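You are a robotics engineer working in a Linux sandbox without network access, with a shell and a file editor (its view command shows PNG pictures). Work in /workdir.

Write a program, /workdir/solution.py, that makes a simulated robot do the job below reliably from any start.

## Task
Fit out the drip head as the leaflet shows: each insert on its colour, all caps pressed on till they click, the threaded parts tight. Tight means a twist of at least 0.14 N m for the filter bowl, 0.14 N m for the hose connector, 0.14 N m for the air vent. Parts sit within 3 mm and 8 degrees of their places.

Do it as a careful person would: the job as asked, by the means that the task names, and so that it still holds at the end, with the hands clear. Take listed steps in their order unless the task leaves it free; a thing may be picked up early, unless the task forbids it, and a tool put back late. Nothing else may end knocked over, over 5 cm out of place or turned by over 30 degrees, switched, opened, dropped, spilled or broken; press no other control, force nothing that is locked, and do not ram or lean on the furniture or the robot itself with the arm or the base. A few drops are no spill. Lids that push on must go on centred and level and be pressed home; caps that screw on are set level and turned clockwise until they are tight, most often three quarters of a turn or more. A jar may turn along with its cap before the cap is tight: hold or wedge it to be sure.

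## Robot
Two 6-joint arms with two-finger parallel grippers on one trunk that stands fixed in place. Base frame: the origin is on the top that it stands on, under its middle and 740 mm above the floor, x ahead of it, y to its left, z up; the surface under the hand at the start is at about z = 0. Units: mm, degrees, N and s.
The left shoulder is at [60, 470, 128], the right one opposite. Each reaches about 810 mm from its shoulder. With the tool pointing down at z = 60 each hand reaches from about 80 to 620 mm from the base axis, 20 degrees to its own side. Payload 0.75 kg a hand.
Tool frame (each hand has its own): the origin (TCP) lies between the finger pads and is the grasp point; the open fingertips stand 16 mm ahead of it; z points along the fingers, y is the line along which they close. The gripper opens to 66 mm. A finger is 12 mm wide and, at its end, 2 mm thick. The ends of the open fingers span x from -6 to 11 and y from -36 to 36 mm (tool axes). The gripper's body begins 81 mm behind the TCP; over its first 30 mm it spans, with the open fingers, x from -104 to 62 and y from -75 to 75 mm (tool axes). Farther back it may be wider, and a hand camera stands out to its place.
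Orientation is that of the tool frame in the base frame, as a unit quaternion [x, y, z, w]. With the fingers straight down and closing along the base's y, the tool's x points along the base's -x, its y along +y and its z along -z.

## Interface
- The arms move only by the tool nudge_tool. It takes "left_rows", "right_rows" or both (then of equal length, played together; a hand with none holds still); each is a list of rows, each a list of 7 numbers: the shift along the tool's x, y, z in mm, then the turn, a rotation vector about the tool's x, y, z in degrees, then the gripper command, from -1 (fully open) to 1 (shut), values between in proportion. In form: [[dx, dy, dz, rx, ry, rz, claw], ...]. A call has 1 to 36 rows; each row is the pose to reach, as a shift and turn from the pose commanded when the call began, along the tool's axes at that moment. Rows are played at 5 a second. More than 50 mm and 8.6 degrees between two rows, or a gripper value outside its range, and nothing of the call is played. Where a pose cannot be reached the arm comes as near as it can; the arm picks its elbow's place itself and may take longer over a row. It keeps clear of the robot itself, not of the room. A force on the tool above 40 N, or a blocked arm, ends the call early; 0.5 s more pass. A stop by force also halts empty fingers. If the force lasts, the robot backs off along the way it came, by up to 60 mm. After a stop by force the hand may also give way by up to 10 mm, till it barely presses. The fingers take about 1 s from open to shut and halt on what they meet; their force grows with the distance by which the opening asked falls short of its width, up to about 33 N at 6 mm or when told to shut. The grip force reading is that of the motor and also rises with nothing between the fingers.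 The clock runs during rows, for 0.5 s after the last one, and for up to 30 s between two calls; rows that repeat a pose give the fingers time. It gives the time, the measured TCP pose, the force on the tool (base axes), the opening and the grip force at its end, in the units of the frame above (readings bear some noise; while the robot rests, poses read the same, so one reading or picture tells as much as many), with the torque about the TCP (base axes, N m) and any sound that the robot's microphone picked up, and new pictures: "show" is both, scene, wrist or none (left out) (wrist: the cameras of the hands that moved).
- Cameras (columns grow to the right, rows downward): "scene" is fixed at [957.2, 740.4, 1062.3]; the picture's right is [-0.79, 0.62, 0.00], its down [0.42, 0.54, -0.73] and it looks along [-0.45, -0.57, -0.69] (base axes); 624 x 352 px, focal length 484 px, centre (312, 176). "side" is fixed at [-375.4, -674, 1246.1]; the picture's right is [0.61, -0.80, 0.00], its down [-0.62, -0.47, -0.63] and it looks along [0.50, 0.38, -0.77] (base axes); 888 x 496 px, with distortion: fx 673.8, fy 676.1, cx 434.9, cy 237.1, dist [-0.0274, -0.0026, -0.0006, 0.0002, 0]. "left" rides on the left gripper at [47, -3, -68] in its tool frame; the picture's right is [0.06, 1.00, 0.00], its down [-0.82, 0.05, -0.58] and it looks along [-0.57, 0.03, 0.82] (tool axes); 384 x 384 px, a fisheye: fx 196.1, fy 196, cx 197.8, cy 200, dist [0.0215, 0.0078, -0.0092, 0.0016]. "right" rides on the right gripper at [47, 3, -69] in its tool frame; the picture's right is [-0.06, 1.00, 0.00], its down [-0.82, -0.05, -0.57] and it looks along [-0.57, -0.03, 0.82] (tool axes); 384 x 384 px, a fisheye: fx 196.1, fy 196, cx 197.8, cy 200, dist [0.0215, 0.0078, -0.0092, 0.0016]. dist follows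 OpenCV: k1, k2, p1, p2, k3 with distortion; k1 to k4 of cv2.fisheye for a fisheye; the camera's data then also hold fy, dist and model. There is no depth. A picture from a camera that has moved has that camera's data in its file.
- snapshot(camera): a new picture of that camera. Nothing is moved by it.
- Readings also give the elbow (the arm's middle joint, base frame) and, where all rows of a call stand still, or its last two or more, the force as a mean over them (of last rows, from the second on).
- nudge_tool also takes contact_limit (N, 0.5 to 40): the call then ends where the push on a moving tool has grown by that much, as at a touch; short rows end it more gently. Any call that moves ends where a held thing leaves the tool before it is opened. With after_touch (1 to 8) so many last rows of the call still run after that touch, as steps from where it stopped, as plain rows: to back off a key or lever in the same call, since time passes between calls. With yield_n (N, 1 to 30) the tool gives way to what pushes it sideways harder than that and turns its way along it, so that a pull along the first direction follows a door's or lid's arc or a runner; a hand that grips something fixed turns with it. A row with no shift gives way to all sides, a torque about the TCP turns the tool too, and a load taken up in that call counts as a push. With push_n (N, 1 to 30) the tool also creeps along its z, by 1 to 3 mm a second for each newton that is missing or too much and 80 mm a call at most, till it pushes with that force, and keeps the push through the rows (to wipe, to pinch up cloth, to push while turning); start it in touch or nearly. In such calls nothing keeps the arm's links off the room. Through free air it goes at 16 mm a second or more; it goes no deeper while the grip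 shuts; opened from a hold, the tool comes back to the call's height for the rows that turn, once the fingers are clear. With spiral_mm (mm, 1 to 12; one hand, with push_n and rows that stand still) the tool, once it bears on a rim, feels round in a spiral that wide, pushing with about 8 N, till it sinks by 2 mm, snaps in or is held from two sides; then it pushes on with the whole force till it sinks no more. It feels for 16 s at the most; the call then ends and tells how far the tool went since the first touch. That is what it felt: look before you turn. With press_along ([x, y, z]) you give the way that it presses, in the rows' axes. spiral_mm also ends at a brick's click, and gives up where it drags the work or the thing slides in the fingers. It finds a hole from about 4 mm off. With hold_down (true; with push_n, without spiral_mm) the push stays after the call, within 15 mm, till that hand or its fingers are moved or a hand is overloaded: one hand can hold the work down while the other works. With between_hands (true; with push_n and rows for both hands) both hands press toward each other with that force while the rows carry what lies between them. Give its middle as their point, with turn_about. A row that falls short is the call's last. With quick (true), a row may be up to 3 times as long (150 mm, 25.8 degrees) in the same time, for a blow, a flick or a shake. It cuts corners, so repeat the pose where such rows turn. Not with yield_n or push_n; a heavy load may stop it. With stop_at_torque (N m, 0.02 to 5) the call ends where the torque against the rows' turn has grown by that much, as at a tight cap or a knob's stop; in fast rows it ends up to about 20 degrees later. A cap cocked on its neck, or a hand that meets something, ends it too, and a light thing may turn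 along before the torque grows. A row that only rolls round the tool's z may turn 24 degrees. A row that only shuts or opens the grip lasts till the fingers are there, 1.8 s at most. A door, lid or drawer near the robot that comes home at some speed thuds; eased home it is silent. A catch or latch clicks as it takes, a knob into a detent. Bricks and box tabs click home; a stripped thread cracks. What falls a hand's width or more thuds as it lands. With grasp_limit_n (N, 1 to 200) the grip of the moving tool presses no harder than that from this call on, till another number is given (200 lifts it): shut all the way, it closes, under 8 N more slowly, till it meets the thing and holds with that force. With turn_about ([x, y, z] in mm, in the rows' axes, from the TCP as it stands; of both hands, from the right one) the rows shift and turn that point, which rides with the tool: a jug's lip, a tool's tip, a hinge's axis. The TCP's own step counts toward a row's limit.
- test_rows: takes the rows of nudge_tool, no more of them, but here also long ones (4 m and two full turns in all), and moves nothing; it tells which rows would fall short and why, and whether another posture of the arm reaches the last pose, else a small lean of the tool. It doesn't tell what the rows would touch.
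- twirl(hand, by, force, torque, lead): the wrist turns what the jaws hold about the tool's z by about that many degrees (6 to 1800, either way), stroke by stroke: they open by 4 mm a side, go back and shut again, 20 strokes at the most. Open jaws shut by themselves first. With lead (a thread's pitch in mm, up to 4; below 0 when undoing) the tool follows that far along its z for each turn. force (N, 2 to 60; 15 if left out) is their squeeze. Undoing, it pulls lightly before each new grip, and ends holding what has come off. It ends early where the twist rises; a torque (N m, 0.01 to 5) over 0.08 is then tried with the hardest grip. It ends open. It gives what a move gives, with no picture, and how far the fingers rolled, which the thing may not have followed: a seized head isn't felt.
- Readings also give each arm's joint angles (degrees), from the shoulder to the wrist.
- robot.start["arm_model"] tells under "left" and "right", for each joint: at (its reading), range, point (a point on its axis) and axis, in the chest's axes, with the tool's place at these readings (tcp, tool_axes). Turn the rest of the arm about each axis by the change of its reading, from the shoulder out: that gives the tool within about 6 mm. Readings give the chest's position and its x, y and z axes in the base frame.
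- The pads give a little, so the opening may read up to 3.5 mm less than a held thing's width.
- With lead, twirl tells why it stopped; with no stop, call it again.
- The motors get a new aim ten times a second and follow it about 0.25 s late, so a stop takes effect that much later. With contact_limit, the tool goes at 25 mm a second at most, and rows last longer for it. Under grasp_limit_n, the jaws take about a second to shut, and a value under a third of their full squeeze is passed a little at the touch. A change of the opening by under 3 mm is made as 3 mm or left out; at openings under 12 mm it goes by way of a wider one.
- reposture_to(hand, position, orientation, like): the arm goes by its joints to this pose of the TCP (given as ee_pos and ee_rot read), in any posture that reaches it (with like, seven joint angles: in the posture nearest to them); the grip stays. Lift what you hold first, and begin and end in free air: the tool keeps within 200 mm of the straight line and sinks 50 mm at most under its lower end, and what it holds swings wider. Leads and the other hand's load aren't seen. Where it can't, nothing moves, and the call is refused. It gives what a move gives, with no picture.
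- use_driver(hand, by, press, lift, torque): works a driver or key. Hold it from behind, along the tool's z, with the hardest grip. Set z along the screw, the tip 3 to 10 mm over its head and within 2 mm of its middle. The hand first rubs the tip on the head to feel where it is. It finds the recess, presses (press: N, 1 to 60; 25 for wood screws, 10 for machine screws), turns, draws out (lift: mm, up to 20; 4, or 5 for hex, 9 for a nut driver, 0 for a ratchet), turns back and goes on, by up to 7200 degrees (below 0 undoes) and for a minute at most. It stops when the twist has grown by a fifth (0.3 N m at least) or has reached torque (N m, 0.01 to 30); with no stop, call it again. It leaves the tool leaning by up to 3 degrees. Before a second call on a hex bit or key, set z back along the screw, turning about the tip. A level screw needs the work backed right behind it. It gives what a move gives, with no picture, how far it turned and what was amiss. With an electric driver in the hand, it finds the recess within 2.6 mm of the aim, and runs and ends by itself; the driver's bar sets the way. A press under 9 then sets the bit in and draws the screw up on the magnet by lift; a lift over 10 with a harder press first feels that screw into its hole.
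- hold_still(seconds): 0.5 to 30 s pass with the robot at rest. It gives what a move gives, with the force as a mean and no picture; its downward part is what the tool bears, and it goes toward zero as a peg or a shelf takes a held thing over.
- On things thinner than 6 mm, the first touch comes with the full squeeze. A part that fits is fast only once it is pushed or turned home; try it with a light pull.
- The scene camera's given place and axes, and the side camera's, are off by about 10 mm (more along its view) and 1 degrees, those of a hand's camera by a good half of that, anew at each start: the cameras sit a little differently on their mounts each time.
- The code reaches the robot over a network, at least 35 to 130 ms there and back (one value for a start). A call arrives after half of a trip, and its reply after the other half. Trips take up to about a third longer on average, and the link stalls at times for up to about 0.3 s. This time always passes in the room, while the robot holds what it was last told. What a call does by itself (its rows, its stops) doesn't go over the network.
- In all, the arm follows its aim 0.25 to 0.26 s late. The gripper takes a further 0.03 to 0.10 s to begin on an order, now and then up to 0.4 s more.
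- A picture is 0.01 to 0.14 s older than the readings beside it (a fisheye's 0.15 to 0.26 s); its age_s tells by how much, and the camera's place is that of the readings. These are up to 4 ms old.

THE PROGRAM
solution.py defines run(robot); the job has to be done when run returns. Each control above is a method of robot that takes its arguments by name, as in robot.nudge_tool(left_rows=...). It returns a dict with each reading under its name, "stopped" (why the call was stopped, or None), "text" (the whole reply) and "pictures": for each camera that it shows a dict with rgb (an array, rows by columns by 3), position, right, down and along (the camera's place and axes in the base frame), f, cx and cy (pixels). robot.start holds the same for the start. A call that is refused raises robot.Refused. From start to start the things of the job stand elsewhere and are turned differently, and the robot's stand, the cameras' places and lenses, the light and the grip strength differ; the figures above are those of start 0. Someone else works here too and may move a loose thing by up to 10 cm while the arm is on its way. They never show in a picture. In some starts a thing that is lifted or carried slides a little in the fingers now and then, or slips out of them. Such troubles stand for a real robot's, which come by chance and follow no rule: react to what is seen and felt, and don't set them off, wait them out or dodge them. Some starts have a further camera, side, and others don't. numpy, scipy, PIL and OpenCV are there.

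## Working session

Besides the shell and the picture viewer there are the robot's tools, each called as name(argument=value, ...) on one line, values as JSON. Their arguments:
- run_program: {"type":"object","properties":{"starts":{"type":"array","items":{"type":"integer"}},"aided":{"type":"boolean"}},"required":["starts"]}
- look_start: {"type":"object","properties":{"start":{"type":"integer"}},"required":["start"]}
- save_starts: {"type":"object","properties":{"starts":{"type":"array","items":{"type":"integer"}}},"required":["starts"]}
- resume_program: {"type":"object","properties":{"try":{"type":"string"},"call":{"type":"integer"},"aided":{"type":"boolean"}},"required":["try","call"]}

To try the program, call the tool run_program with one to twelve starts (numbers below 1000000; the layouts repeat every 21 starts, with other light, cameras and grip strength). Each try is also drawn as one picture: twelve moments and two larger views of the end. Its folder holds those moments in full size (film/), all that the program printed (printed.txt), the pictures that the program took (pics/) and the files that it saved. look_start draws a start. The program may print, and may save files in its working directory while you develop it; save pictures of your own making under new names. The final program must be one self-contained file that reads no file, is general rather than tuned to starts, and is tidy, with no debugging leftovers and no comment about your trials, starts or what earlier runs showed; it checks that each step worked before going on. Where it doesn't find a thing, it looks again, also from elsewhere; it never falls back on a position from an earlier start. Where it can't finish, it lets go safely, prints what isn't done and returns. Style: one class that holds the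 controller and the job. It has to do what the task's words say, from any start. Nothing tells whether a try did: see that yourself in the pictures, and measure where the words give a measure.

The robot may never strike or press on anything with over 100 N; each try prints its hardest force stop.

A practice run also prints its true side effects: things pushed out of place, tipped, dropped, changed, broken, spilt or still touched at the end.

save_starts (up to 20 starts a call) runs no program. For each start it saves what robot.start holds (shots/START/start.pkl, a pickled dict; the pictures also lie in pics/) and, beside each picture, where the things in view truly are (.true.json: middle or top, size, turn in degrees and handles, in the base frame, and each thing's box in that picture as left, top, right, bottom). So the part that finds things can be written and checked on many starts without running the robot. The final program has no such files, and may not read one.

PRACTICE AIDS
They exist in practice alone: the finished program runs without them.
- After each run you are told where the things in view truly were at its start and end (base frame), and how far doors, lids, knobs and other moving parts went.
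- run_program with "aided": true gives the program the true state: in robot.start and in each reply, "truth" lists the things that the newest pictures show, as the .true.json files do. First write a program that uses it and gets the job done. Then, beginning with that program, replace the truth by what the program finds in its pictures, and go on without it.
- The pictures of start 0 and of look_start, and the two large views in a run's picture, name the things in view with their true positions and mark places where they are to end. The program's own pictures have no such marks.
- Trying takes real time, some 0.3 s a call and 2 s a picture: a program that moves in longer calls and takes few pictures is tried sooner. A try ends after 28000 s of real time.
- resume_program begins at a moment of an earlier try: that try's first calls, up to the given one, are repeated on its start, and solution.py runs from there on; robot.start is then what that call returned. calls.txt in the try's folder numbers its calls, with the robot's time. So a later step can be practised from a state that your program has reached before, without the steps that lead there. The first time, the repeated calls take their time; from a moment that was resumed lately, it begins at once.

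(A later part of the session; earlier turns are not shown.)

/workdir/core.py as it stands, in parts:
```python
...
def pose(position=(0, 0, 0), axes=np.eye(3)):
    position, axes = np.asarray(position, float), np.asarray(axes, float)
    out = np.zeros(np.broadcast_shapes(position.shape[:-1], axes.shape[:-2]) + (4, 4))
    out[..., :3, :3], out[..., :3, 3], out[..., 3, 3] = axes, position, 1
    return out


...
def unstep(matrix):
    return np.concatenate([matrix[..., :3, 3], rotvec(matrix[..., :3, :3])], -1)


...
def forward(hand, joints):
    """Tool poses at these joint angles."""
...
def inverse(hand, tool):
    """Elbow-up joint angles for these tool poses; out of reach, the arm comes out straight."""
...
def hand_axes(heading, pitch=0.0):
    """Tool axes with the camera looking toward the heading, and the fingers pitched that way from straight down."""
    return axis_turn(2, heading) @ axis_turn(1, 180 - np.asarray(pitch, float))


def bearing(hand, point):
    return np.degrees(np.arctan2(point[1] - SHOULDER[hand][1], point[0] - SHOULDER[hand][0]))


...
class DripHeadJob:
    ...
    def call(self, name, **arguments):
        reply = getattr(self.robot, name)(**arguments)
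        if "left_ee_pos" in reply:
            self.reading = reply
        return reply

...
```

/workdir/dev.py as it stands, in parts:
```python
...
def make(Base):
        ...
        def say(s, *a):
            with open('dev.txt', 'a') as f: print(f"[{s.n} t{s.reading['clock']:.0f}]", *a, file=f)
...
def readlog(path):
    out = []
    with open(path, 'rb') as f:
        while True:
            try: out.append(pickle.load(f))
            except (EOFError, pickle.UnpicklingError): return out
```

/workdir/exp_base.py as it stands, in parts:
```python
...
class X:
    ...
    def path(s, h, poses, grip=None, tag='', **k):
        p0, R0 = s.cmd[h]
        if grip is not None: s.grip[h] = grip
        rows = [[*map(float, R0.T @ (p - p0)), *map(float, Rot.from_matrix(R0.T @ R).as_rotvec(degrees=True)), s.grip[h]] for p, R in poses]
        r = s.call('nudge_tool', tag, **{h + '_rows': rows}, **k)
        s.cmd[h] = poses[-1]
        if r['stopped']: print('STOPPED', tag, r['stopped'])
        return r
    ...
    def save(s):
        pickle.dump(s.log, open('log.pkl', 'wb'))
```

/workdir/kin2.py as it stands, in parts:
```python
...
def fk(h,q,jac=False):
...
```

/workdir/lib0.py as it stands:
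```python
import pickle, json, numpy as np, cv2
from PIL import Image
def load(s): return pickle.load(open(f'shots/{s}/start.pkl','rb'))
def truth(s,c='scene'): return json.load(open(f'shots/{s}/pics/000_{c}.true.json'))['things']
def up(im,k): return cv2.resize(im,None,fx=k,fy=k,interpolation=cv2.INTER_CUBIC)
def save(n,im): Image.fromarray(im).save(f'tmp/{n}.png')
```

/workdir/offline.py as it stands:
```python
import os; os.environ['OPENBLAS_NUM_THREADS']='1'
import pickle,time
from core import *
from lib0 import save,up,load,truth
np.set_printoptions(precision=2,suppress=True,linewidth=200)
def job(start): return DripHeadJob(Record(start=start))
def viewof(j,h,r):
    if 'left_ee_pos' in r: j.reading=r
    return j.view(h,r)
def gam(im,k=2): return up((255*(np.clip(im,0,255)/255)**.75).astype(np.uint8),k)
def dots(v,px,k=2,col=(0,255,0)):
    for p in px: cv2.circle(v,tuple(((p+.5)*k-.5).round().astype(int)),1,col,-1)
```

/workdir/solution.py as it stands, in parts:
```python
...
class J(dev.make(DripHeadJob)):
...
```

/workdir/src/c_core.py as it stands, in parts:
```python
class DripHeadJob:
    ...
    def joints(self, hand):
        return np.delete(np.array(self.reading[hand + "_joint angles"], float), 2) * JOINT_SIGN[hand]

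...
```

```bash
cd /workdir && sed -e "s/array(//g; s/'size': \[[^]]*\], //; s/'name': //" runs/005_start8/dev.txt | cut -c1-250
```

```text
[2 t5] head [336.9  -69.44   0.     0.     0.    -2.81]
[10 t30] left offs [ 0.67  0.03 -0.39 -1.74  1.16  1.15] [  1.66   3.74 -11.8 ] head [327.93 -71.99   0.     0.     0.     0.28] [(617, np.float64(0.82)), (635, np.float64(0.78)), (503, np.float64(0.7)), (514, np.float64(0.79)), (464, np.float64(0.76
[18 t54] right offs [-0.22  0.28 -0.31 -0.51  1.73 -2.56] [3.45 0.57 4.12] head [327.53 -72.01   0.     0.     0.     0.05] [(671, np.float64(0.81)), (726, np.float64(0.82)), (432, np.float64(0.8)), (489, np.float64(0.85)), (589, np.float64(0.79)), (
[18 t54] checkpoint 18 cal
[18 t54] ===== blue flow insert (-28, -25, 'blue') 0
[19 t57] hover pos [ 407.16 -394.47   84.78] ('err', [-0.77, -1.11,  1.78]), [ 0.91, -0.01, -0.04])) F [2.8, 0.3, 7.1] w 34.0 0.0 {}
[20 t59] down pos [ 405.51 -391.82   36.54] ('err', [-2.42,  1.53, -1.46]), [0.43, 0.3 , 0.07])) F [2.9, -0.8, 6.2] w 34.0 0.0 {}
[21 t59] settle pos [ 407.17 -394.01   36.77] ('err', [-0.76, -0.65, -1.23]), [-0.42,  0.01, -0.09])) F [-12.3, -3.2, 0.0] w 34.0 0.1 {}
[22 t60] settle pos [ 407.22 -392.84   37.19] ('err', [-0.71,  0.52, -0.81]), [-0.11,  0.08, -0.02])) F [-6.6, -1.7, -0.2] w 34.0 0.0 {}
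[23 t62] grip pos [ 407.86 -392.69   37.61] ('err', [-0.07,  0.66, -0.39]), [-0.09, -0.01, -0.02])) F [-8.6, -0.9, -0.2] w 10.5 29.3 {}
[24 t64] lift pos [ 407.64 -393.09   94.48]  F [0.3, 0.6, -9.3] w 10.5 29.3 {}
[24 t64]    truth {'blue flow insert', 'centre': [404.0, -392.0, 74.0], 'yaw': 48.0, 'tilt': 1, 'foot_top_z': [57.0, 91.0]}
[25 t67] over pos [300.81 -94.88 113.37] ('err', [-0.36, -0.36, -0.63]), [-0.68, -0.87,  0.25])) F [1.6, 1.9, 6.0] w 10.5 28.9 {}
[25 t67]    local [ 0.37  0.02  0.04  0.03  0.01 -0.02] (300, np.float64(0.8108108108108109))
[26 t68] near pos [300.55 -94.59 101.84] ('err', [-0.62, -0.08, -0.16]), [-0.36, -0.16,  0.26])) F [1.1, 2.8, 5.4] w 10.5 29.1 {}
[27 t69] settle pos [300.86 -94.51 100.34] ('err', [-0.3 , -0.  , -1.66]), [0.02, 0.06, 0.04])) F [4.4, 6.3, 4.5] w 10.5 29.0 {}
[28 t70] settle pos [301.32 -94.63 100.84] ('err', [ 0.15, -0.11, -1.16]), [ 0.07,  0.14, -0.09])) F [-5.0, -6.6, -5.5] w 10.5 28.8 {}
[28 t70]    truth {'blue flow insert', 'centre': [301.0, -99.0, 82.0], 'yaw': 93.0, 'tilt': 0, 'foot_top_z': [65.0, 99.0]} seat [299.55 -97.04  64.  ]
[29 t74] push pos [303.56 -91.47  74.39] ('err', [  2.39,   3.04, -27.61]), [ 1.34, -0.47, -0.28])) F [1.4, 1.2, 9.6] w 10.5 29.0 {}
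[29 t74]    truth {'blue flow insert', 'centre': [302.0, -95.0, 55.0], 'yaw': 93.0, 'tilt': 1, 'foot_top_z': [38.0, 72.0]}
[30 t75] open pos [304.83 -91.28  72.84] ('err', [  3.66,   3.24, -29.16]), [ 1.28, -0.76, -0.27])) F [0.0, -0.3, 5.1] w 24.5 0.0 {}
[31 t77] up pos [299.38 -96.18 119.17]  F [-0.4, 0.1, -8.8] w 24.5 0.1 {}
[31 t77]    truth {'blue flow insert', 'centre': [302.0, -94.0, 55.0], 'yaw': 93.0, 'tilt': 0, 'foot_top_z': [38.0, 72.0]}
[31 t77] ===== yellow flow insert (28, -75, 'yellow') 15
[32 t79] hover pos [ 218.   -161.79   86.71] ('err', [1.21, 0.63, 3.38]), [ 0.38, -0.54,  0.21])) F [1.8, 1.0, 6.3] w 33.7 0.0 {}
[33 t81] down pos [ 215.74 -161.99   37.94] ('err', [-1.05,  0.43, -0.39]), [ 0.08,  0.18, -0.13])) F [-0.3, 2.8, 7.3] w 33.7 0.1 {}
[34 t82] settle pos [ 217.07 -162.47   37.43] ('err', [ 0.28, -0.05, -0.91]), [-0.02,  0.  ,  0.22])) F [-0.5, 1.0, 0.2] w 33.7 0.0 {}
[35 t83] settle pos [ 216.81 -163.85   37.07] ('err', [ 0.02, -1.43, -1.26]), [-0.43,  0.07,  0.25])) F [3.6, 2.5, -9.1] w 33.7 0.0 {}
[36 t84] grip pos [ 216.88 -163.71   37.67] ('err', [ 0.09, -1.29, -0.66]), [-0.34,  0.03,  0.25])) F [3.7, 6.5, 0.7] w 10.5 29.2 {}
[37 t86] lift pos [ 216.14 -162.86   97.49]  F [1.6, 0.1, -10.5] w 10.5 29.1 {}
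[37 t86]    truth {'yellow flow insert', 'centre': [219.0, -162.0, 78.0], 'yaw': -65.0, 'tilt': 1, 'foot_top_z': [60.0, 95.0]}
[38 t88] over pos [ 355.15 -145.94  115.98] ('err', [-0.12,  1.4 ,  1.64]), [0.35, 0.54, 0.37])) F [1.1, 2.4, 7.0] w 10.5 28.5 {}
[38 t88]    local [-0.35 -0.48  0.95 -0.16  0.1   0.  ] (443, np.float64(0.7445378151260504))
[39 t90] near pos [ 356.06 -148.3   101.08] ('err', [ 0.79, -0.97, -1.25]), [-0.09,  0.21, -0.12])) F [2.0, 1.0, 6.4] w 10.5 28.8 {}
[40 t91] settle pos [ 354.71 -146.88  100.7 ] ('err', [-0.56,  0.45, -1.64]), [-0.14, -0.  , -0.23])) F [5.6, 5.0, -0.6] w 10.5 29.1 {}
[41 t92] settle pos [ 354.51 -146.7   100.7 ] ('err', [-0.76,  0.64, -1.64]), [-0.17, -0.03,  0.21])) F [4.2, 6.2, -2.8] w 10.5 29.3 {}
[41 t92]    truth {'yellow flow insert', 'centre': [356.0, -145.0, 81.0], 'yaw': -80.0, 'tilt': 0, 'foot_top_z': [64.0, 98.0]} seat [ 355.59 -146.99   64.  ]
[42 t95] push pos [ 357.97 -142.39   92.27] ('err', [  2.69,   4.95, -10.07]), [ 1.68, -1.56,  0.19])) F [0.9, 0.4, 10.8] w 10.5 28.8 {}
[42 t95]    truth {'yellow flow insert', 'centre': [360.0, -140.0, 73.0], 'yaw': -79.0, 'tilt': 2, 'foot_top_z': [56.0, 90.0]}
[43 t96] open pos [ 356.87 -142.84   87.43] ('err', [  1.59,   4.5 , -14.91]), [ 1.2 , -0.89,  0.1 ])) F [-0.7, -0.6, 3.8] w 24.5 0.1 {}
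[44 t98] up pos [ 353.38 -147.19  121.53]  F [-1.2, 0.3, -9.6] w 24.5 0.1 {}
[44 t98]    truth {'yellow flow insert', 'centre': [340.0, -224.0, 6.0], 'yaw': 118.0, 'tilt': 90, 'foot_top_z': [-2.0, 14.0]}
[44 t98] ===== yellow flow insert (-28, 75, 'yellow') 0
[45 t101] hover pos [ 172.16 -103.65   83.87] ('err', [ 2.3 , -0.52,  0.87]), [-0.  , -0.69,  0.2 ])) F [0.3, 2.1, 6.2] w 33.7 0.0 {}
[46 t102] down pos [ 169.57 -102.82   36.27] ('err', [-0.29,  0.31, -1.73]), [-0.18, -0.22, -0.01])) F [0.6, 2.5, 5.9] w 33.7 0.0 {}
[47 t103] settle pos [ 168.68 -104.07   34.73] ('err', [-1.18, -0.94, -3.27]), [-0.37,  0.18,  0.06])) F [2.8, 13.4, -2.5] w 33.7 0.1 {}
[48 t104] settle pos [ 170.54 -103.81   37.81] ('err', [ 0.68, -0.68, -0.19]), [-0.35,  0.26,  0.01])) F [-2.0, 0.0, -10.1] w 33.7 0.1 {}
[49 t106] grip pos [ 171.72 -102.94   39.82] ('err', [1.86, 0.19, 1.82]), [ 0.06, -0.12,  0.07])) F [0.8, 5.7, 0.0] w 10.5 29.5 {}
[50 t107] lift pos [ 167.91 -104.38   97.56]  F [-0.6, -0.7, -9.5] w 10.5 28.9 {}
[50 t107]    truth {'yellow flow insert', 'centre': [169.0, -109.0, 75.0], 'yaw': 156.0, 'tilt': 2, 'foot_top_z': [58.0, 92.0]}
[51 t110] over pos [300.07   5.13 120.47] ('err', [-0.75, -0.51,  6.47]), [ 0.31,  0.09, -0.3 ])) F [6.0, 12.9, 5.3] w 10.5 29.1 {}
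[51 t110]    local [ 0.51  0.63 -0.97  0.17 -0.04 -0.02] (462, np.float64(0.829443447037702))
[52 t111] near pos [300.41   5.77  99.43] ('err', [-0.41,  0.13, -2.57]), [0.05, 0.22, 0.18])) F [1.3, 4.1, 5.7] w 10.5 29.0 {}
[53 t112] settle pos [301.28   5.96 102.04] ('err', [0.46, 0.31, 0.04]), [ 0.05,  0.  , -0.01])) F [-9.6, -16.0, -5.5] w 10.5 29.6 {}
[54 t113] settle pos [301.59   5.8  102.03] ('err', [0.77, 0.16, 0.03]), [-0.  , -0.09,  0.  ])) F [-1.2, -2.6, -1.6] w 10.5 28.8 {}
[54 t113]    truth {'yellow flow insert', 'centre': [303.0, 3.0, 78.0], 'yaw': 146.0, 'tilt': 1, 'foot_top_z': [61.0, 96.0]} seat [299.46   2.96  64.  ]
[55 t117] push pos [302.14   7.62  79.19] ('err', [  1.32,   1.98, -22.81]), [ 1.2 , -0.59, -0.12])) F [-0.3, 1.1, 13.0] w 10.5 29.4 {}
[55 t117]    truth {'yellow flow insert', 'centre': [303.0, 5.0, 55.0], 'yaw': 145.0, 'tilt': 1, 'foot_top_z': [38.0, 72.0]}
[56 t118] open pos [303.01   7.08  72.88] ('err', [  2.19,   1.44, -29.12]), [ 0.89, -0.76, -0.07])) F [-3.2, -4.5, 3.4] w 24.5 0.0 {}
[57 t120] up pos [301.77   6.17 127.95]  F [-12.6, -24.5, -5.7] w 24.5 0.0 {}
[57 t120]    truth {'yellow flow insert', 'centre': [302.0, 5.0, 55.0], 'yaw': 145.0, 'tilt': 0, 'foot_top_z': [38.0, 72.0]}
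[57 t120] checkpoint 57 ins
[57 t120] ===== clear outlet cap (-28, -25, 'blue') 0
[58 t123] hover pos [ 159.9  -152.31   74.02] ('err', [-1.01, -2.17, -7.98]), [-1.12,  0.63,  0.12])) F [1.8, 1.6, 6.9] w 47.6 0.0 {}
[59 t124] down pos [ 160.66 -153.98   29.31] ('err', [-0.24, -3.84, -7.69]), [-1.32,  0.32,  0.01])) F [0.9, 1.4, 6.4] w 47.6 0.1 {}
[60 t125] settle pos [ 160.43 -152.81   29.28] ('err', [-0.47, -2.67, -7.72]), [-1.04,  0.23,  0.11])) F [-0.4, -2.4, -8.4] w 47.6 0.1 {}
[61 t126] settle pos [ 160.14 -148.93   37.18] ('err', [-0.76,  1.21,  0.18]), [ 0.03, -0.03,  0.15])) F [1.7, 4.2, -6.8] w 47.6 0.0 {}
[62 t128] grip pos [ 160.19 -148.78   37.77] ('err', [-0.71,  1.36,  0.77]), [ 0.13, -0.06, -0.25])) F [2.2, 5.7, 0.8] w 25.8 28.8 {}
[63 t129] lift pos [ 159.3  -149.42   96.27]  F [-0.9, 1.0, -10.2] w 25.8 29.1 {}
[63 t129]    truth {'clear outlet cap', 'centre': [161.0, -154.0, 80.0], 'yaw': 104.0, 'tilt': 0, 'foot_top_z': [59.0, 101.0]}
[64 t132] over pos [303.13 -94.49 131.33] ('err', [1.96, 0.03, 0.33]), [0.46, 0.56, 0.  ])) F [0.5, 2.5, 6.5] w 25.8 29.3 {}
[64 t132]    local [ 0.13  0.43 -0.51  0.06 -0.09 -0.11] (329, np.float64(0.7))
[65 t133] near pos [301.11 -94.38 117.96] ('err', [-0.06,  0.13, -1.04]), [-0.01,  0.39,  0.17])) F [2.2, 1.6, 5.8] w 25.8 28.8 {}
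[66 t134] settle pos [302.45 -94.59 116.66] ('err', [ 1.29, -0.08, -2.34]), [-0.24, -0.15, -0.28])) F [7.8, 11.1, 2.2] w 25.8 29.1 {}
[67 t135] settle pos [300.73 -95.84 116.44] ('err', [-0.44, -1.33, -2.56]), [-0.58,  0.06, -0.08])) F [1.9, 2.5, -5.3] w 25.8 28.7 {}
[67 t135]    truth {'clear outlet cap', 'centre': [301.0, -99.0, 101.0], 'yaw': 88.0, 'tilt': 1, 'foot_top_z': [79.0, 122.0]} seat [299.55 -97.04  82.  ]
[68 t138] push pos [302.77 -91.14  80.23] ('err', [  1.61,   3.37, -38.77]), [ 1.62, -1.33,  0.04])) F [-0.1, -1.3, 22.4] w 25.8 28.8 {'heard': 'snap'}
[68 t138]    truth {'clear outlet cap', 'centre': [302.0, -95.0, 67.0], 'yaw': 89.0, 'tilt': 0, 'foot_top_z': [46.0, 88.0]}
[69 t139] open pos [302.03 -91.11  66.26] ('err', [  0.86,   3.4 , -52.74]), [ 0.79, -0.58,  0.07])) F [1.9, 4.3, 5.2] w 40.1 0.1 {}
[70 t142] up pos [300.92 -93.65 137.19]  F [-1.0, -0.4, -8.4] w 40.1 0.1 {}
[70 t142]    truth {'clear outlet cap', 'centre': [302.0, -95.0, 67.0], 'yaw': 89.0, 'tilt': 0, 'foot_top_z': [46.0, 88.0]}
[70 t142] ===== clear outlet cap (28, -75, 'yellow') 15
[71 t145] hover pos [ 421.44 -269.94   85.72] ('err', [-0.15,  0.28,  3.39]), [ 0.91,  0.28, -0.02])) F [2.2, 1.2, 6.1] w 47.9 0.1 {}
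[72 t146] down pos [ 420.09 -269.61   38.95] ('err', [-1.5 ,  0.62,  1.62]), [ 0.18, -0.11, -0.1 ])) F [2.5, 0.9, 7.0] w 47.9 0.0 {}
[73 t147] settle pos [ 422.15 -268.97   36.79] ('err', [ 0.56,  1.26, -0.55]), [-0.13,  0.07,  0.12])) F [-12.0, -6.8, -0.2] w 47.9 0.0 {}
[74 t148] settle pos [ 422.28 -270.55   36.28] ('err', [ 0.69, -0.32, -1.06]), [-0.27,  0.1 ,  0.31])) F [9.9, 6.7, -2.4] w 47.9 0.1 {}
[75 t150] grip pos [ 420.91 -270.72   34.93] ('err', [-0.68, -0.49, -2.4 ]), [-0.32,  0.19,  0.18])) F [6.3, 2.4, -0.6] w 25.5 28.6 {}
[76 t151] lift pos [ 421.65 -271.93   95.25]  F [-0.2, 0.7, -9.7] w 25.5 29.3 {}
[76 t151]    truth {'clear outlet cap', 'centre': [423.0, -271.0, 82.0], 'yaw': -81.0, 'tilt': 0, 'foot_top_z': [61.0, 103.0]}
[77 t154] over pos [ 359.29 -148.24  133.64] ('err', [ 4.02, -0.91,  2.31]), [-0.03, -0.2 , -0.33])) F [1.0, 2.0, 6.0] w 25.5 29.1 {}
[77 t154]    local [-0.89 -0.39  0.22 -0.16  0.08  0.  ] (482, np.float64(0.7438271604938271))
[78 t155] near pos [ 354.05 -147.13  119.33] ('err', [-1.22,  0.2 , -0.  ]), [-0.29,  0.11,  0.09])) F [1.5, 0.7, 6.4] w 25.5 29.0 {}
[79 t156] settle pos [ 354.21 -147.37  116.79] ('err', [-1.07, -0.04, -2.54]), [-0.27, -0.02,  0.13])) F [3.0, 3.7, 5.0] w 25.5 29.0 {}
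[80 t157] settle pos [ 355.06 -147.43  118.13] ('err', [-0.21, -0.1 , -1.21]), [ 0.06,  0.05, -0.17])) F [4.3, 5.0, -2.9] w 25.5 28.7 {}
[80 t157]    truth {'clear outlet cap', 'centre': [355.0, -148.0, 105.0], 'yaw': -63.0, 'tilt': 1, 'foot_top_z': [84.0, 126.0]} seat [ 355.59 -146.99   82.  ]
[81 t160] push pos [ 363.46 -138.42   80.39] ('err', [  8.19,   8.91, -38.94]), [ 2.92, -2.6 , -0.18])) F [1.8, 0.4, 25.2] w 25.5 29.1 {}
[81 t160]    truth {'clear outlet cap', 'centre': [363.0, -139.0, 70.0], 'yaw': -57.0, 'tilt': 21, 'foot_top_z': [44.0, 96.0]}
[82 t162] open pos [ 360.3  -141.19   64.04] ('err', [  5.03,   6.14, -55.3 ]), [ 1.56, -1.13, -0.28])) F [1.6, 3.0, 6.5] w 39.4 0.0 {}
[83 t164] up pos [ 351.19 -149.71  136.41]  F [-0.5, 0.3, -8.6] w 39.4 0.0 {}
[83 t164]    truth {'clear outlet cap', 'centre': [363.0, -139.0, 70.0], 'yaw': -57.0, 'tilt': 21, 'foot_top_z': [45.0, 96.0]}
```

```bash
cd /workdir && cat >> offline.py <<'E'
from dev import readlog
def pics(run,ns,k=1.5,cols=3,crop=None,name='a'):
    L=readlog(f'runs/{run}/log.pkl'); ims=[]
    for n in ns:
        e=[l for l in L[1:] if l[4]['n']==n][0]; p=list(e[2]['pictures'].values())[0]['rgb']
        if crop: p=p[crop[1]:crop[3],crop[0]:crop[2]]
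        im=gam(p,k); cv2.putText(im,f'{n} {e[3]}',(4,18),0,.6,(255,255,255),2); ims.append(im)
    sheet(ims,cols,name)
def sheet(ims,cols,name='a'):
    ims=ims+[0*ims[0]]*(-len(ims)%cols)
    save(name,np.vstack([np.hstack(ims[i:i+cols]) for i in range(0,len(ims),cols)]))
E
python3 -c "
from offline import *
pics('005_start8',[19,22,23,28,29,31,58,61,62,67,68,70],k=2,cols=4,crop=(90,60,310,280))"
```

```text
(no output)
```

View /workdir/tmp/a.png

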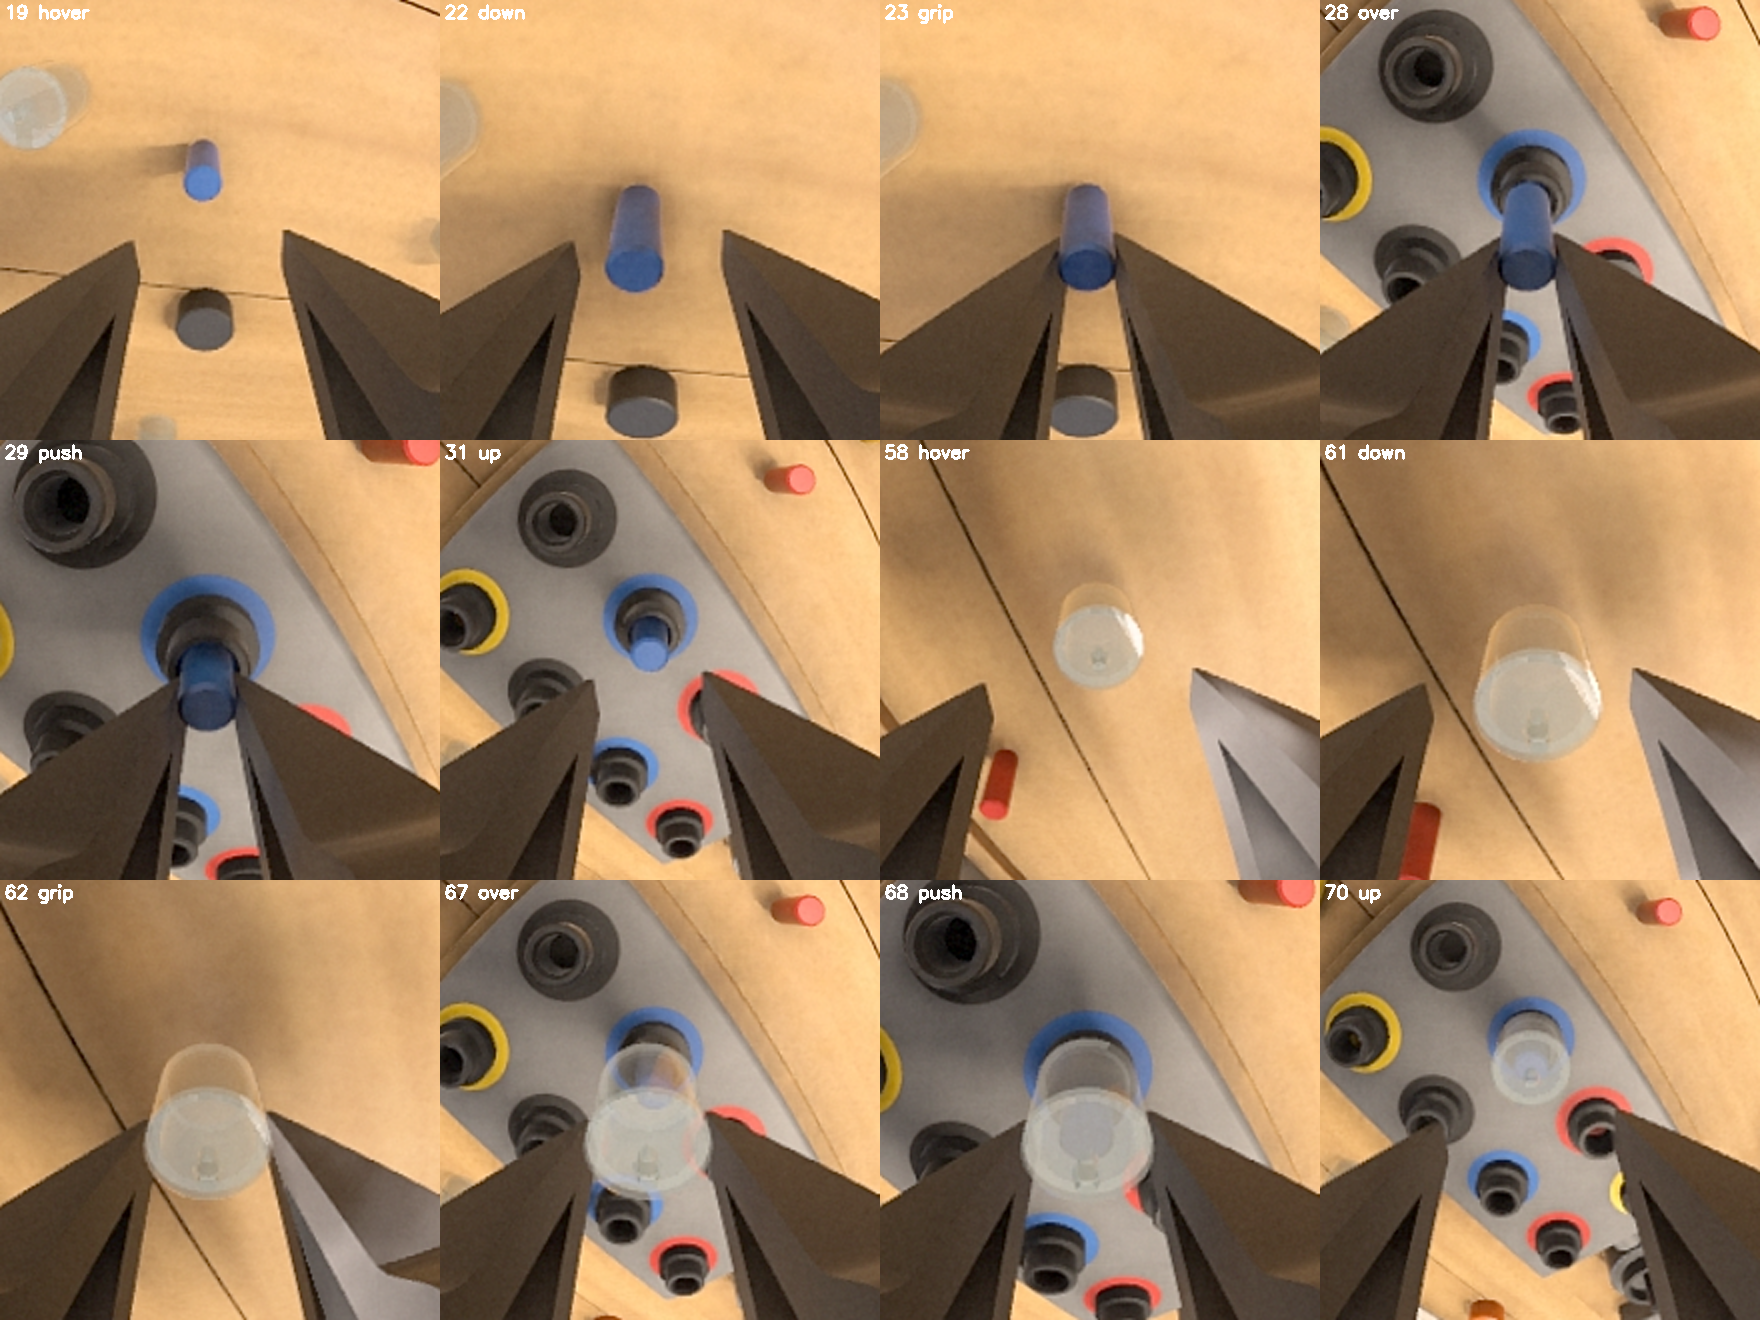

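```bash
cd /workdir && sed -e "s/array(//g; s/'size': \[[^]]*\], //; s/'name': //; s/'yaw': [^,]*, //; s/, 'foot_top_z.*\]}/}/" runs/005_start1/dev.txt | grep -v -E "hover|down pos|settle|local|near pos| up pos|over pos|lift pos" | cut -c1-170; python3 -c "
from offline import *
L=readlog('runs/005_start8/log.pkl'); print([l for l in L[1:] if l[4]['n']==68][0][2]['text'][:900])"; cat runs/005_start8/printed.txt | head; ls runs/005_start8
```

```text
[2 t6] head [328.39 -68.61   0.     0.     0.    -2.93]
[10 t32] left offs [-0.95  0.22 -0.07  1.43 -2.21 -3.68] [-6.18  0.56  7.4 ] head [331.04 -71.97   0.     0.     0.    -0.62] [(541, np.float64(0.79)), (546, np.float64(0
[18 t55] right offs [-0.38  0.45 -0.33 -0.69  1.46 -2.51] [ 1.12  0.19 -4.31] head [329.6  -72.76   0.     0.     0.    -0.68] [(623, np.float64(0.81)), (710, np.float64(
[18 t55] checkpoint 18 cal
[18 t55] ===== red flow insert (-28, 25, 'red') 0
[23 t63] grip pos [136.15 -87.15  36.39] ('err', [-0.44, -0.09, -1.61]), [-0.12,  0.29,  0.07])) F [-1.0, -1.7, -0.6] w 10.5 31.6 {}
[24 t65]    truth {'red flow insert', 'centre': [137.0, -91.0, 76.0], 'tilt': 0}
[28 t71]    truth {'red flow insert', 'centre': [302.0, -46.0, 81.0], 'tilt': 0} seat [301.89 -47.43  64.  ]
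[29 t74] push pos [306.67 -39.67  91.81] ('err', [  3.29,   5.16, -10.19]), [ 2.14, -1.1 , -0.11])) F [7.0, 12.6, 14.8] w 10.5 32.3 {}
[29 t74]    truth {'red flow insert', 'centre': [305.0, -39.0, 73.0], 'tilt': 2}
[30 t75] open pos [306.22 -39.78  88.7 ] ('err', [  2.84,   5.04, -13.3 ]), [ 1.92, -0.87,  0.06])) F [0.1, -1.4, 3.8] w 24.6 0.0 {}
[31 t77]    truth {'red flow insert', 'centre': [306.0, -39.0, 73.0], 'tilt': 0}
[31 t77] ===== blue flow insert (-28, -25, 'blue') 15
[36 t84] grip pos [ 384.89 -219.11   37.99] ('err', [ 1.26,  0.17, -0.34]), [ 0.09, -0.44, -0.47])) F [-3.3, -4.2, 0.9] w 10.5 32.1 {}
[37 t86]    truth {'blue flow insert', 'centre': [379.0, -219.0, 73.0], 'tilt': 1}
[41 t92]    truth {'blue flow insert', 'centre': [300.0, -98.0, 82.0], 'tilt': 1} seat [301.3  -97.42  64.  ]
[42 t95] push pos [304.96 -91.02  93.26] ('err', [ 3.91,  6.79, -9.08]), [ 2.14, -1.59,  0.08])) F [0.3, 1.0, 8.5] w 10.5 32.2 {}
[42 t95]    truth {'blue flow insert', 'centre': [305.0, -92.0, 73.0], 'tilt': 1}
[43 t97] open pos [304.35 -91.99  89.43] ('err', [  3.3 ,   5.83, -12.9 ]), [ 1.75, -1.09,  0.04])) F [-0.2, 1.1, 3.8] w 24.6 0.1 {}
[44 t98]    truth {'blue flow insert', 'centre': [181.0, -189.0, 6.0], 'tilt': 90}
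[44 t98] ===== yellow flow insert (28, -75, 'yellow') 0
[49 t106] grip pos [230.99  35.84  34.9 ] ('err', [ 1.04, -1.01, -3.1 ]), [-0.19,  0.18, -0.27])) F [6.1, 18.0, 0.7] w 10.5 32.2 {}
[50 t108]    truth {'yellow flow insert', 'centre': [231.0, 33.0, 73.0], 'tilt': 1}
[54 t114]    truth {'yellow flow insert', 'centre': [356.0, -147.0, 80.0], 'tilt': 1} seat [ 356.71 -148.08   64.  ]
[55 t117] push pos [ 362.21 -141.16   92.1 ] ('err', [ 3.47,  4.71, -9.9 ]), [ 1.59, -1.75,  0.31])) F [4.9, 2.9, 11.2] w 10.5 32.5 {}
[55 t117]    truth {'yellow flow insert', 'centre': [361.0, -142.0, 73.0], 'tilt': 2}
[56 t119] open pos [ 361.41 -142.03   89.53] ('err', [  2.67,   3.84, -12.47]), [ 1.29, -1.48,  0.42])) F [2.6, 1.8, 5.0] w 24.6 0.1 {}
[57 t120]    truth {'yellow flow insert', 'centre': [338.0, -248.0, 6.0], 'tilt': 90}
[57 t120] checkpoint 57 ins
[57 t120] ===== clear outlet cap (-28, 25, 'red') 0
[62 t128] grip pos [ 212.59 -134.47   36.3 ] ('err', [-0.66, -0.2 , -0.7 ]), [ 0.07,  0.04, -0.03])) F [1.9, 1.9, -0.7] w 25.8 31.6 {}
[63 t130]    truth {'clear outlet cap', 'centre': [213.0, -138.0, 81.0], 'tilt': 0}
[67 t135]    truth {'clear outlet cap', 'centre': [303.0, -46.0, 103.0], 'tilt': 2} seat [301.89 -47.43  82.  ]
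[68 t138] push pos [308.16 -37.68  96.84] ('err', [  4.77,   7.14, -22.16]), [ 3.53, -2.09, -0.09])) F [4.2, 7.3, 24.2] w 25.8 31.8 {}
[68 t138]    truth {'clear outlet cap', 'centre': [307.0, -38.0, 82.0], 'tilt': 4}
[69 t140] open pos [305.19 -42.18  75.7 ] ('err', [  1.8 ,   2.64, -43.3 ]), [ 1.23, -0.67, -0.12])) F [0.4, 3.1, 5.2] w 39.9 0.2 {}
[70 t142]    truth {'clear outlet cap', 'centre': [327.0, -3.0, 51.0], 'tilt': 90}
[70 t142] ===== clear outlet cap (-28, -25, 'blue') 15
[75 t149] grip pos [ 337.16 -277.9    36.86] ('err', [-0.46,  1.36, -0.48]), [0.23, 0.38, 0.5 ])) F [-1.6, 1.4, -3.5] w 25.8 31.9 {}
[76 t151]    truth {'clear outlet cap', 'centre': [337.0, -279.0, 82.0], 'tilt': 0}
[80 t156]    truth {'clear outlet cap', 'centre': [302.0, -97.0, 101.0], 'tilt': 1} seat [301.3  -97.42  82.  ]
[81 t160] push pos [311.62 -82.94  86.08] ('err', [ 10.57,  14.88, -33.25]), [ 4.85, -2.53, -0.12])) F [4.9, 8.1, 19.5] w 25.8 32.0 {}
[81 t160]    truth {'clear outlet cap', 'centre': [311.0, -84.0, 71.0], 'tilt': 27}
[82 t161] open pos [307.59 -89.86  68.01] ('err', [  6.54,   7.95, -51.32]), [ 2.27, -1.  , -0.12])) F [1.6, 0.4, 4.2] w 39.6 0.2 {}
[83 t164]    truth {'clear outlet cap', 'centre': [322.0, -67.0, 52.0], 'tilt': 90}
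[83 t164] ===== blanking cap (-28, -75, 'dark')
[88 t171] grip pos [ 420.27 -268.06   21.48] ('err', [0.65, 0.47, 0.48]), [-0.25, -0.19, -0.17])) F [-10.0, -6.6, -1.0] w 25.8 31.8 {}
[89 t173]    truth {'blanking cap', 'centre': [417.0, -268.0, 64.0], 'tilt': 1}
[93 t179]    truth {'blanking cap', 'centre': [299.0, -149.0, 71.0], 'tilt': 0} seat [ 300.71 -147.42   64.  ]
[94 t182] push pos [ 305.81 -139.52   64.43] ('err', [  3.31,   5.5 , -20.57]), [ 2.24, -1.39,  0.  ])) F [-2.8, -4.5, 24.5] w 25.5 32.4 {'heard': 'snap'}
[94 t182]    truth {'blanking cap', 'centre': [302.0, -145.0, 54.0], 'tilt': 1}
[95 t183] open pos [ 305.81 -139.54   52.89] ('err', [  3.3 ,   5.47, -32.11]), [ 1.84, -1.09, -0.01])) F [-4.6, -4.8, 4.7] w 39.6 0.1 {}
[96 t185]    truth {'blanking cap', 'centre': [302.0, -145.0, 54.0], 'tilt': 0}
clock: 138.2
left_ee_pos: [318.3, 435.3, 231.2]
left_ee_rot: [-0.006, 1.0, -0.002, 0.017]
left_force: [0.5, -0.8, -0.4]
left_mean force: [0.71, -0.1, -0.07]
left_moment: [-0.02, 0.01, 0.02]
left_gripper_width: 66.0
left_grasp_force: 0.0
left_joint angles: [7.6, -19.9, 0.0, 109.8, 0.0, 88.2, 8.2]
left_elbow: [14.9, 475.9, 429.9]
right_ee_pos: [302.8, -85.4, 80.7]
right_ee_rot: [-0.459, 0.888, 0.019, 0.027]
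right_force: [-0.1, -1.3, 22.4]
right_mean force: [1.9, 2.63, 12.57]
right_moment: [-0.74, 0.32, 0.02]
right_gripper_width: 25.8
right_grasp_force: 28.8
right_joint angles: [57.6, 20.7, 0.0, 90.3, 0.3, 65.3, 2.8]
right_elbow: [147.0, -333.0, 388.2]
right joints allow a turn about the tool's z of: [170.0, -170.0]
chest position: [0.0, -0.0, 127.9]
chest axes: [[1.0, 0.0, 0.0002], [0.0, 1.0, -0.0001], [-0.0002, 0.0001, 1.0]]
heard: snap
calls.txt
dev.txt
film
film.png
log.pkl
pics
printed.txt
solution.py
state_18.pkl
state_57.pkl
```

```bash
cd /workdir
cat > t9.py <<'E'
from offline import *
from kin2 import fk
def jac(h,q): return fk(h,q,True)[2]
rows=[]
for run in ('004_start1','004_start8','004_start13'):
    L=pickle.load(open(f'runs/{run}/log.pkl','rb')); j=job(L[0][2])
    for n,k,r in L[1:]:
        if 'cmd' not in k or any('reach' in x for x in r): continue
        h='left' if 'left_rows' in k else 'right'; j.reading=r; q=j.joints(h)
        qc=inverse(h,pose(*k['cmd'])); J=jac(h,q)
        tau=J[:3].T@np.array(r[h+'_force'])/1000+J[3:].T@np.array(r[h+'_moment'])
        rows.append((run,h,q,qc-q,tau,forward(h,q)[:3,3]-r[h+'_ee_pos']))
for run in ('004_start1',):
    for x in rows:
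        if x[0]==run and x[1]=='right': print(x[2],x[3],x[4],x[5])
E=np.array([x[3] for x in rows]);T=np.array([x[4] for x in rows])
for k in range(6):
    a=np.polyfit(T[:,k],E[:,k],1); print(k,a,np.std(E[:,k]),np.std(E[:,k]-np.polyval(a,T[:,k])))
E
python3 t9.py
```

```text
[52.5 16.7 73.4 -0.6 90.3 30.3] [-0.15 -0.26 -0.02  0.6  -0.12 -0.3 ] [-0.56  1.92  5.69 -0.14  3.28  0.04] [-0.36  0.17  0.03]
[51.9 23.6 75.8  4.2 76.4 37.6] [-0.39  0.3  -0.41  0.8   0.22 -0.22] [ 0.78 -2.5  -2.7   0.27 -0.7  -0.08] [-0.51  0.03 -0.68]
[ 62.9  20.7  86.5 -10.   56.7  46.3] [ 0.17 -2.19  0.45  0.54 -0.79 -0.1 ] [ 0.21 -0.26 -5.47 -0.18 -3.54  0.05] [ 0.33 -0.31  0.23]
[ 51.9   9.3  94.4   0.7  69.8 -10.5] [-0.22 -1.37 -0.02  0.56  0.22 -0.44] [ 0.27 -0.05 -4.67  0.28 -3.55  0.07] [-0.22 -0.02  0.18]
[46.8 16.4 90.1 -0.5 67.5 35.1] [-0.32  0.01 -0.2   0.58 -0.22  0.01] [ 0.66  1.25  5.08  0.26  2.84 -0.05] [-0.53  0.3  -0.22]
[ 51.1  10.   95.    2.4  66.3 -14.4] [-0.19 -1.74  0.51  1.07  0.07 -0.98] [-0.79 -0.07 -4.8  -0.33 -3.62 -0.  ] [-0.05 -0.04 -0.09]
[ 65.   29.6  67.3 -17.3  73.   41.8] [-0.05  0.92 -2.15  0.63  0.86 -0.15] [-1.69  2.25  6.22  0.34  4.07 -0.01] [ 0.02  0.23 -0.13]
[55.3 25.9 71.6 -6.4 69.7 33.2] [-0.32 -1.57 -0.1   0.73 -0.49 -0.44] [ 1.16 -0.84 -5.81  0.07 -4.12  0.01] [ 0.08 -0.36 -0.18]
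[ 54.   -7.9 123.6 -16.4  39.8  44.5] [-0.19 -1.34  0.07  0.6  -0.13 -0.16] [ 0.41  0.15 -3.99 -0.21 -2.07 -0.01] [-0.23  0.09 -0.58]
[ 63.7  29.   66.3 -17.5  74.1  57.7] [ 0.19 -0.19 -0.43  0.64  0.19  0.13] [-1.61  1.89  5.86  0.19  3.99  0.03] [-0.08 -0.24 -0.53]
[ 47.8  -1.1 114.6  -0.2  50.1  10. ] [-0.47 -1.42  0.35  0.87 -0.2  -1.07] [ 0.56 -0.06 -4.42  0.17 -2.48 -0.  ] [-0.08  0.08 -0.51]
[ 62.4  37.7  57.2  -5.   81.4 -12.1] [ 0.04  0.7  -2.3   0.64  1.02 -0.22] [-0.63  2.84  6.84  0.14  4.78  0.06] [ 0.07 -0.07 -0.11]
[ 46.7  -0.1 104.9  11.   60.2 -47.4] [ 0.   -1.2   0.17  0.78 -0.32 -0.03] [-0.13 -0.18 -4.49  0.25 -2.61 -0.03] [ 0.15 -0.24 -0.04]
[66.7 21.8 78.3 -8.  71.5  4. ] [-0.15  0.19 -1.11  0.58  0.71 -0.14] [-0.68  1.87  5.93  0.2   3.53 -0.02] [-0.25  0.44  0.28]
[45.8 16.8 86.6 -3.5 80.3 -4.3] [-0.25 -0.97 -0.43  0.53  0.19 -0.1 ] [ 0.16  0.66 -3.6  -0.09 -3.29  0.05] [ 0.34 -0.11 -0.27]
[37.9 14.5 96.5 -0.7 70.1 -0.1] [-0.14 -1.45  0.33  0.7  -0.55  0.1 ] [ 0.43 -0.42 -5.31 -0.01 -3.27 -0.09] [ 0.15 -0.16 -0.03]
[  9.9 -32.6 144.8  -0.2  55.8   0.9] [-1.07  0.06 -0.24  0.2   0.18 -0.9 ] [ 0.32 -0.58 -4.23  0.18 -2.08 -0.  ] [ 0.24 -0.13  0.23]
[ 19.4   5.5 107.8  -0.1  55.9   0. ] [ 0.29  0.61 -0.62  0.1   0.17 -0.  ] [-0.08  1.23  5.07 -0.11  2.52 -0.03] [-0.07  0.23  0.39]
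[ 21.3  -1.9 117.1  -0.2  60.6   0. ] [ 0.18 -0.8   0.5   0.2   0.   -0.  ] [-0.44 -0.07 -4.47 -0.33 -3.17 -0.02] [-0.16  0.06  0.11]
[ 65.4  -2.6 119.2  -0.8  49.8   0.5] [ 0.07  0.32 -0.94  0.8   0.09 -0.5 ] [-0.52  1.12  4.69 -0.08  2.79  0.07] [-0.44 -0.25  0.08]
[ 35.1  -3.6 119.5  -0.5  57.5   0.6] [-0.61  0.33 -1.08  0.5   0.63 -0.6 ] [0.37 0.97 4.43 0.28 2.04 0.03] [-0.36 -0.38 -0.16]
[ 30.7  -5.5 113.5  -0.1  83.3   0.4] [-0.44 -1.01 -0.32  0.1   0.03 -0.4 ] [ 0.32  2.2   2.16  0.16 -0.54  0.03] [-0.21 -0.04  0.19]
[ 30.7  -5.5 113.4  -0.1  83.4   0.4] [-0.44 -1.01 -0.22  0.1  -0.07 -0.4 ] [-0.2   1.87  1.63 -0.15 -0.66 -0.02] [-0.17  0.15 -0.21]
[ 30.7  -5.6 113.4  -0.1  83.4   0.4] [-0.44 -0.91 -0.22  0.1  -0.07 -0.4 ] [-0.15  1.74  1.14 -0.03 -0.71  0.03] [-0.4   0.03 -0.02]
[ 30.7  -5.6 113.3  -0.1  83.4   0.4] [-0.44 -0.91 -0.12  0.1  -0.07 -0.4 ] [-0.14  1.38 -0.3  -0.05 -1.33  0.03] [-0.27  0.09 -0.19]
[ 30.7  -5.7 113.3  -0.1  83.4   0.4] [-0.44 -0.81 -0.12  0.1  -0.07 -0.4 ] [-0.28  1.22 -1.32 -0.13 -1.54  0.01] [-0.29  0.07  0.09]
0 [-0.08 -0.07] 0.24387328316897114 0.23749282414436193
1 [ 0.35 -0.58] 0.9796795367603687 0.8784599699235264
2 [-0.08 -0.15] 0.6108810955846197 0.49058990024368704
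3 [-0.2   0.11] 0.45879757667924026 0.4566122551228889
4 [0.02 0.  ] 0.3798239583023965 0.37583393338877097
5 [-0.61 -0.11] 0.3798752201092995 0.3790927624844051
```

```bash
cd /workdir && cat > solution.py <<'E'
import sys; sys.path.insert(0,'/workdir')
from core import *
import dev, traceback, pickle
class J(dev.make(DripHeadJob)):
    def rows(s,h,qs,tag,claw=1,**k):
        P=forward(h,np.array(qs)); R=unstep(np.linalg.inv(forward(h,s.qc))@P)
        r=s.call('nudge_tool',**{h+'_rows':[[*x.tolist(),claw] for x in R]},**k); s.qc=np.array(qs[-1])
        s.rec.append((tag,s.qc,s.joints(h),np.array(r[h+'_ee_pos']),np.array(r[h+'_ee_rot']),np.array(r[h+'_force']),np.array(r[h+'_moment']),r['clock'],r['stopped']))
        if r['stopped']: raise Exception(r['stopped'])
    def to(s,h,P,tag,n=None):
        q=inverse(h,P); n=n or int(np.abs(q-s.qc).max()/2.5+2)
        s.rows(h,list(np.linspace(s.qc,q,n+1)[1:]),tag)
def run(robot):
    s=J(robot); T=robot.start['truth']; s.rec=[]; h='left'; s.qc=s.joints(h)
    try:
        for p in ([330,90,140],[330,260,120]):
            P=pose(p,hand_axes(bearing(h,p)))
            s.to(h,P,'move'); q0=s.qc.copy()
            for k,(st,n) in enumerate(((.06,7),(.25,8),(.18,8),(.1,7),(.12,8),(.12,7))):
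                for sg in (1,-1,-1,1):
                    for i in range(n): s.rows(h,[s.qc+np.eye(6)[k]*st*sg],f'j{k}')
        spots=[p for p in ([420,140],[430,200],[440,260],[300,250],[250,330],[350,330],[200,60],[180,120]) if min(np.hypot(*(np.array(t['centre'][:2])-p)) for t in T)>60]
        for p in spots[:1]+spots[-2:]:
            R=hand_axes(bearing(h,p))
            s.to(h,pose([*p,120],R),'move'); s.to(h,pose([*p,40],R),'move')
            for z in list(range(37,-6,-3))+list(range(-2,41,3)):
                s.to(h,pose([*p,z],R),'press',1)
                if s.rec[-1][5][2]>28: break
            s.to(h,pose([*p,120],R),'move')
    except Exception: s.say(traceback.format_exc())
    pickle.dump(s.rec,open('rec.pkl','wb'))
E
```

```text
(no output)
```

run_program(starts=[8], aided=true)

```text
start 8: the program ran to its end; ended at 357 s after 424 calls; force stops 0; side effects: none; picture: runs/006_start8/film.png
truly, at the start (base frame, mm): red flow insert middle [429.0, -51.0, 17.0], turned 128.0 degrees; blue flow insert middle [405.0, -394.0, 17.0], turned 49.0 degrees; yellow flow insert middle [217.0, -162.0, 17.0], turned -64.0 degrees; yellow flow insert middle [169.0, -106.0, 17.0], turned 158.0 degrees; red flow insert middle [223.0, -107.0, 17.0], turned -54.0 degrees; blue flow insert middle [287.0, -437.0, 17.0], turned 91.0 degrees; filter screen middle [277.0, 227.0, 28.0], turned 45.0 degrees; clear outlet cap middle [160.0, -153.0, 21.0], turned 104.0 degrees; clear outlet cap middle [422.0, -270.0, 21.0], turned -82.0 degrees; blanking cap middle [481.0, -384.0, 8.0], turned -55.0 degrees; clear outlet cap middle [386.0, -452.0, 21.0], turned -159.0 degrees; clear outlet cap middle [452.0, -148.0, 21.0], turned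 9.0 degrees; clear outlet cap middle [458.0, -90.0, 21.0], turned 79.0 degrees; clear outlet cap middle [584.0, -402.0, 21.0], turned -154.0 degrees; blanking cap middle [228.0, -494.0, 8.0], turned -125.0 degrees; filter bowl middle [199.0, 86.0, 33.0], turned 91.0 degrees
truly, at the end (base frame, mm): red flow insert middle [429.0, -51.0, 17.0], turned 128.0 degrees; blue flow insert middle [405.0, -394.0, 17.0], turned 49.0 degrees; yellow flow insert middle [217.0, -162.0, 17.0], turned -64.0 degrees; yellow flow insert middle [169.0, -106.0, 17.0], turned 158.0 degrees; red flow insert middle [223.0, -107.0, 17.0], turned -54.0 degrees; blue flow insert middle [287.0, -437.0, 17.0], turned 91.0 degrees; filter screen middle [277.0, 227.0, 28.0], turned 45.0 degrees; clear outlet cap middle [160.0, -153.0, 21.0], turned 104.0 degrees; clear outlet cap middle [422.0, -270.0, 21.0], turned -82.0 degrees; blanking cap middle [481.0, -384.0, 8.0], turned -55.0 degrees; clear outlet cap middle [386.0, -452.0, 21.0], turned -159.0 degrees; clear outlet cap middle [452.0, -148.0, 21.0], turned 9.0 degrees; clear outlet cap middle [458.0, -90.0, 21.0], turned 79.0 degrees; clear outlet cap middle [584.0, -402.0, 21.0], turned -154.0 degrees; blanking cap middle [228.0, -494.0, 8.0], turned -125.0 degrees; filter bowl middle [199.0, 86.0, 33.0], turned 91.0 degrees
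```

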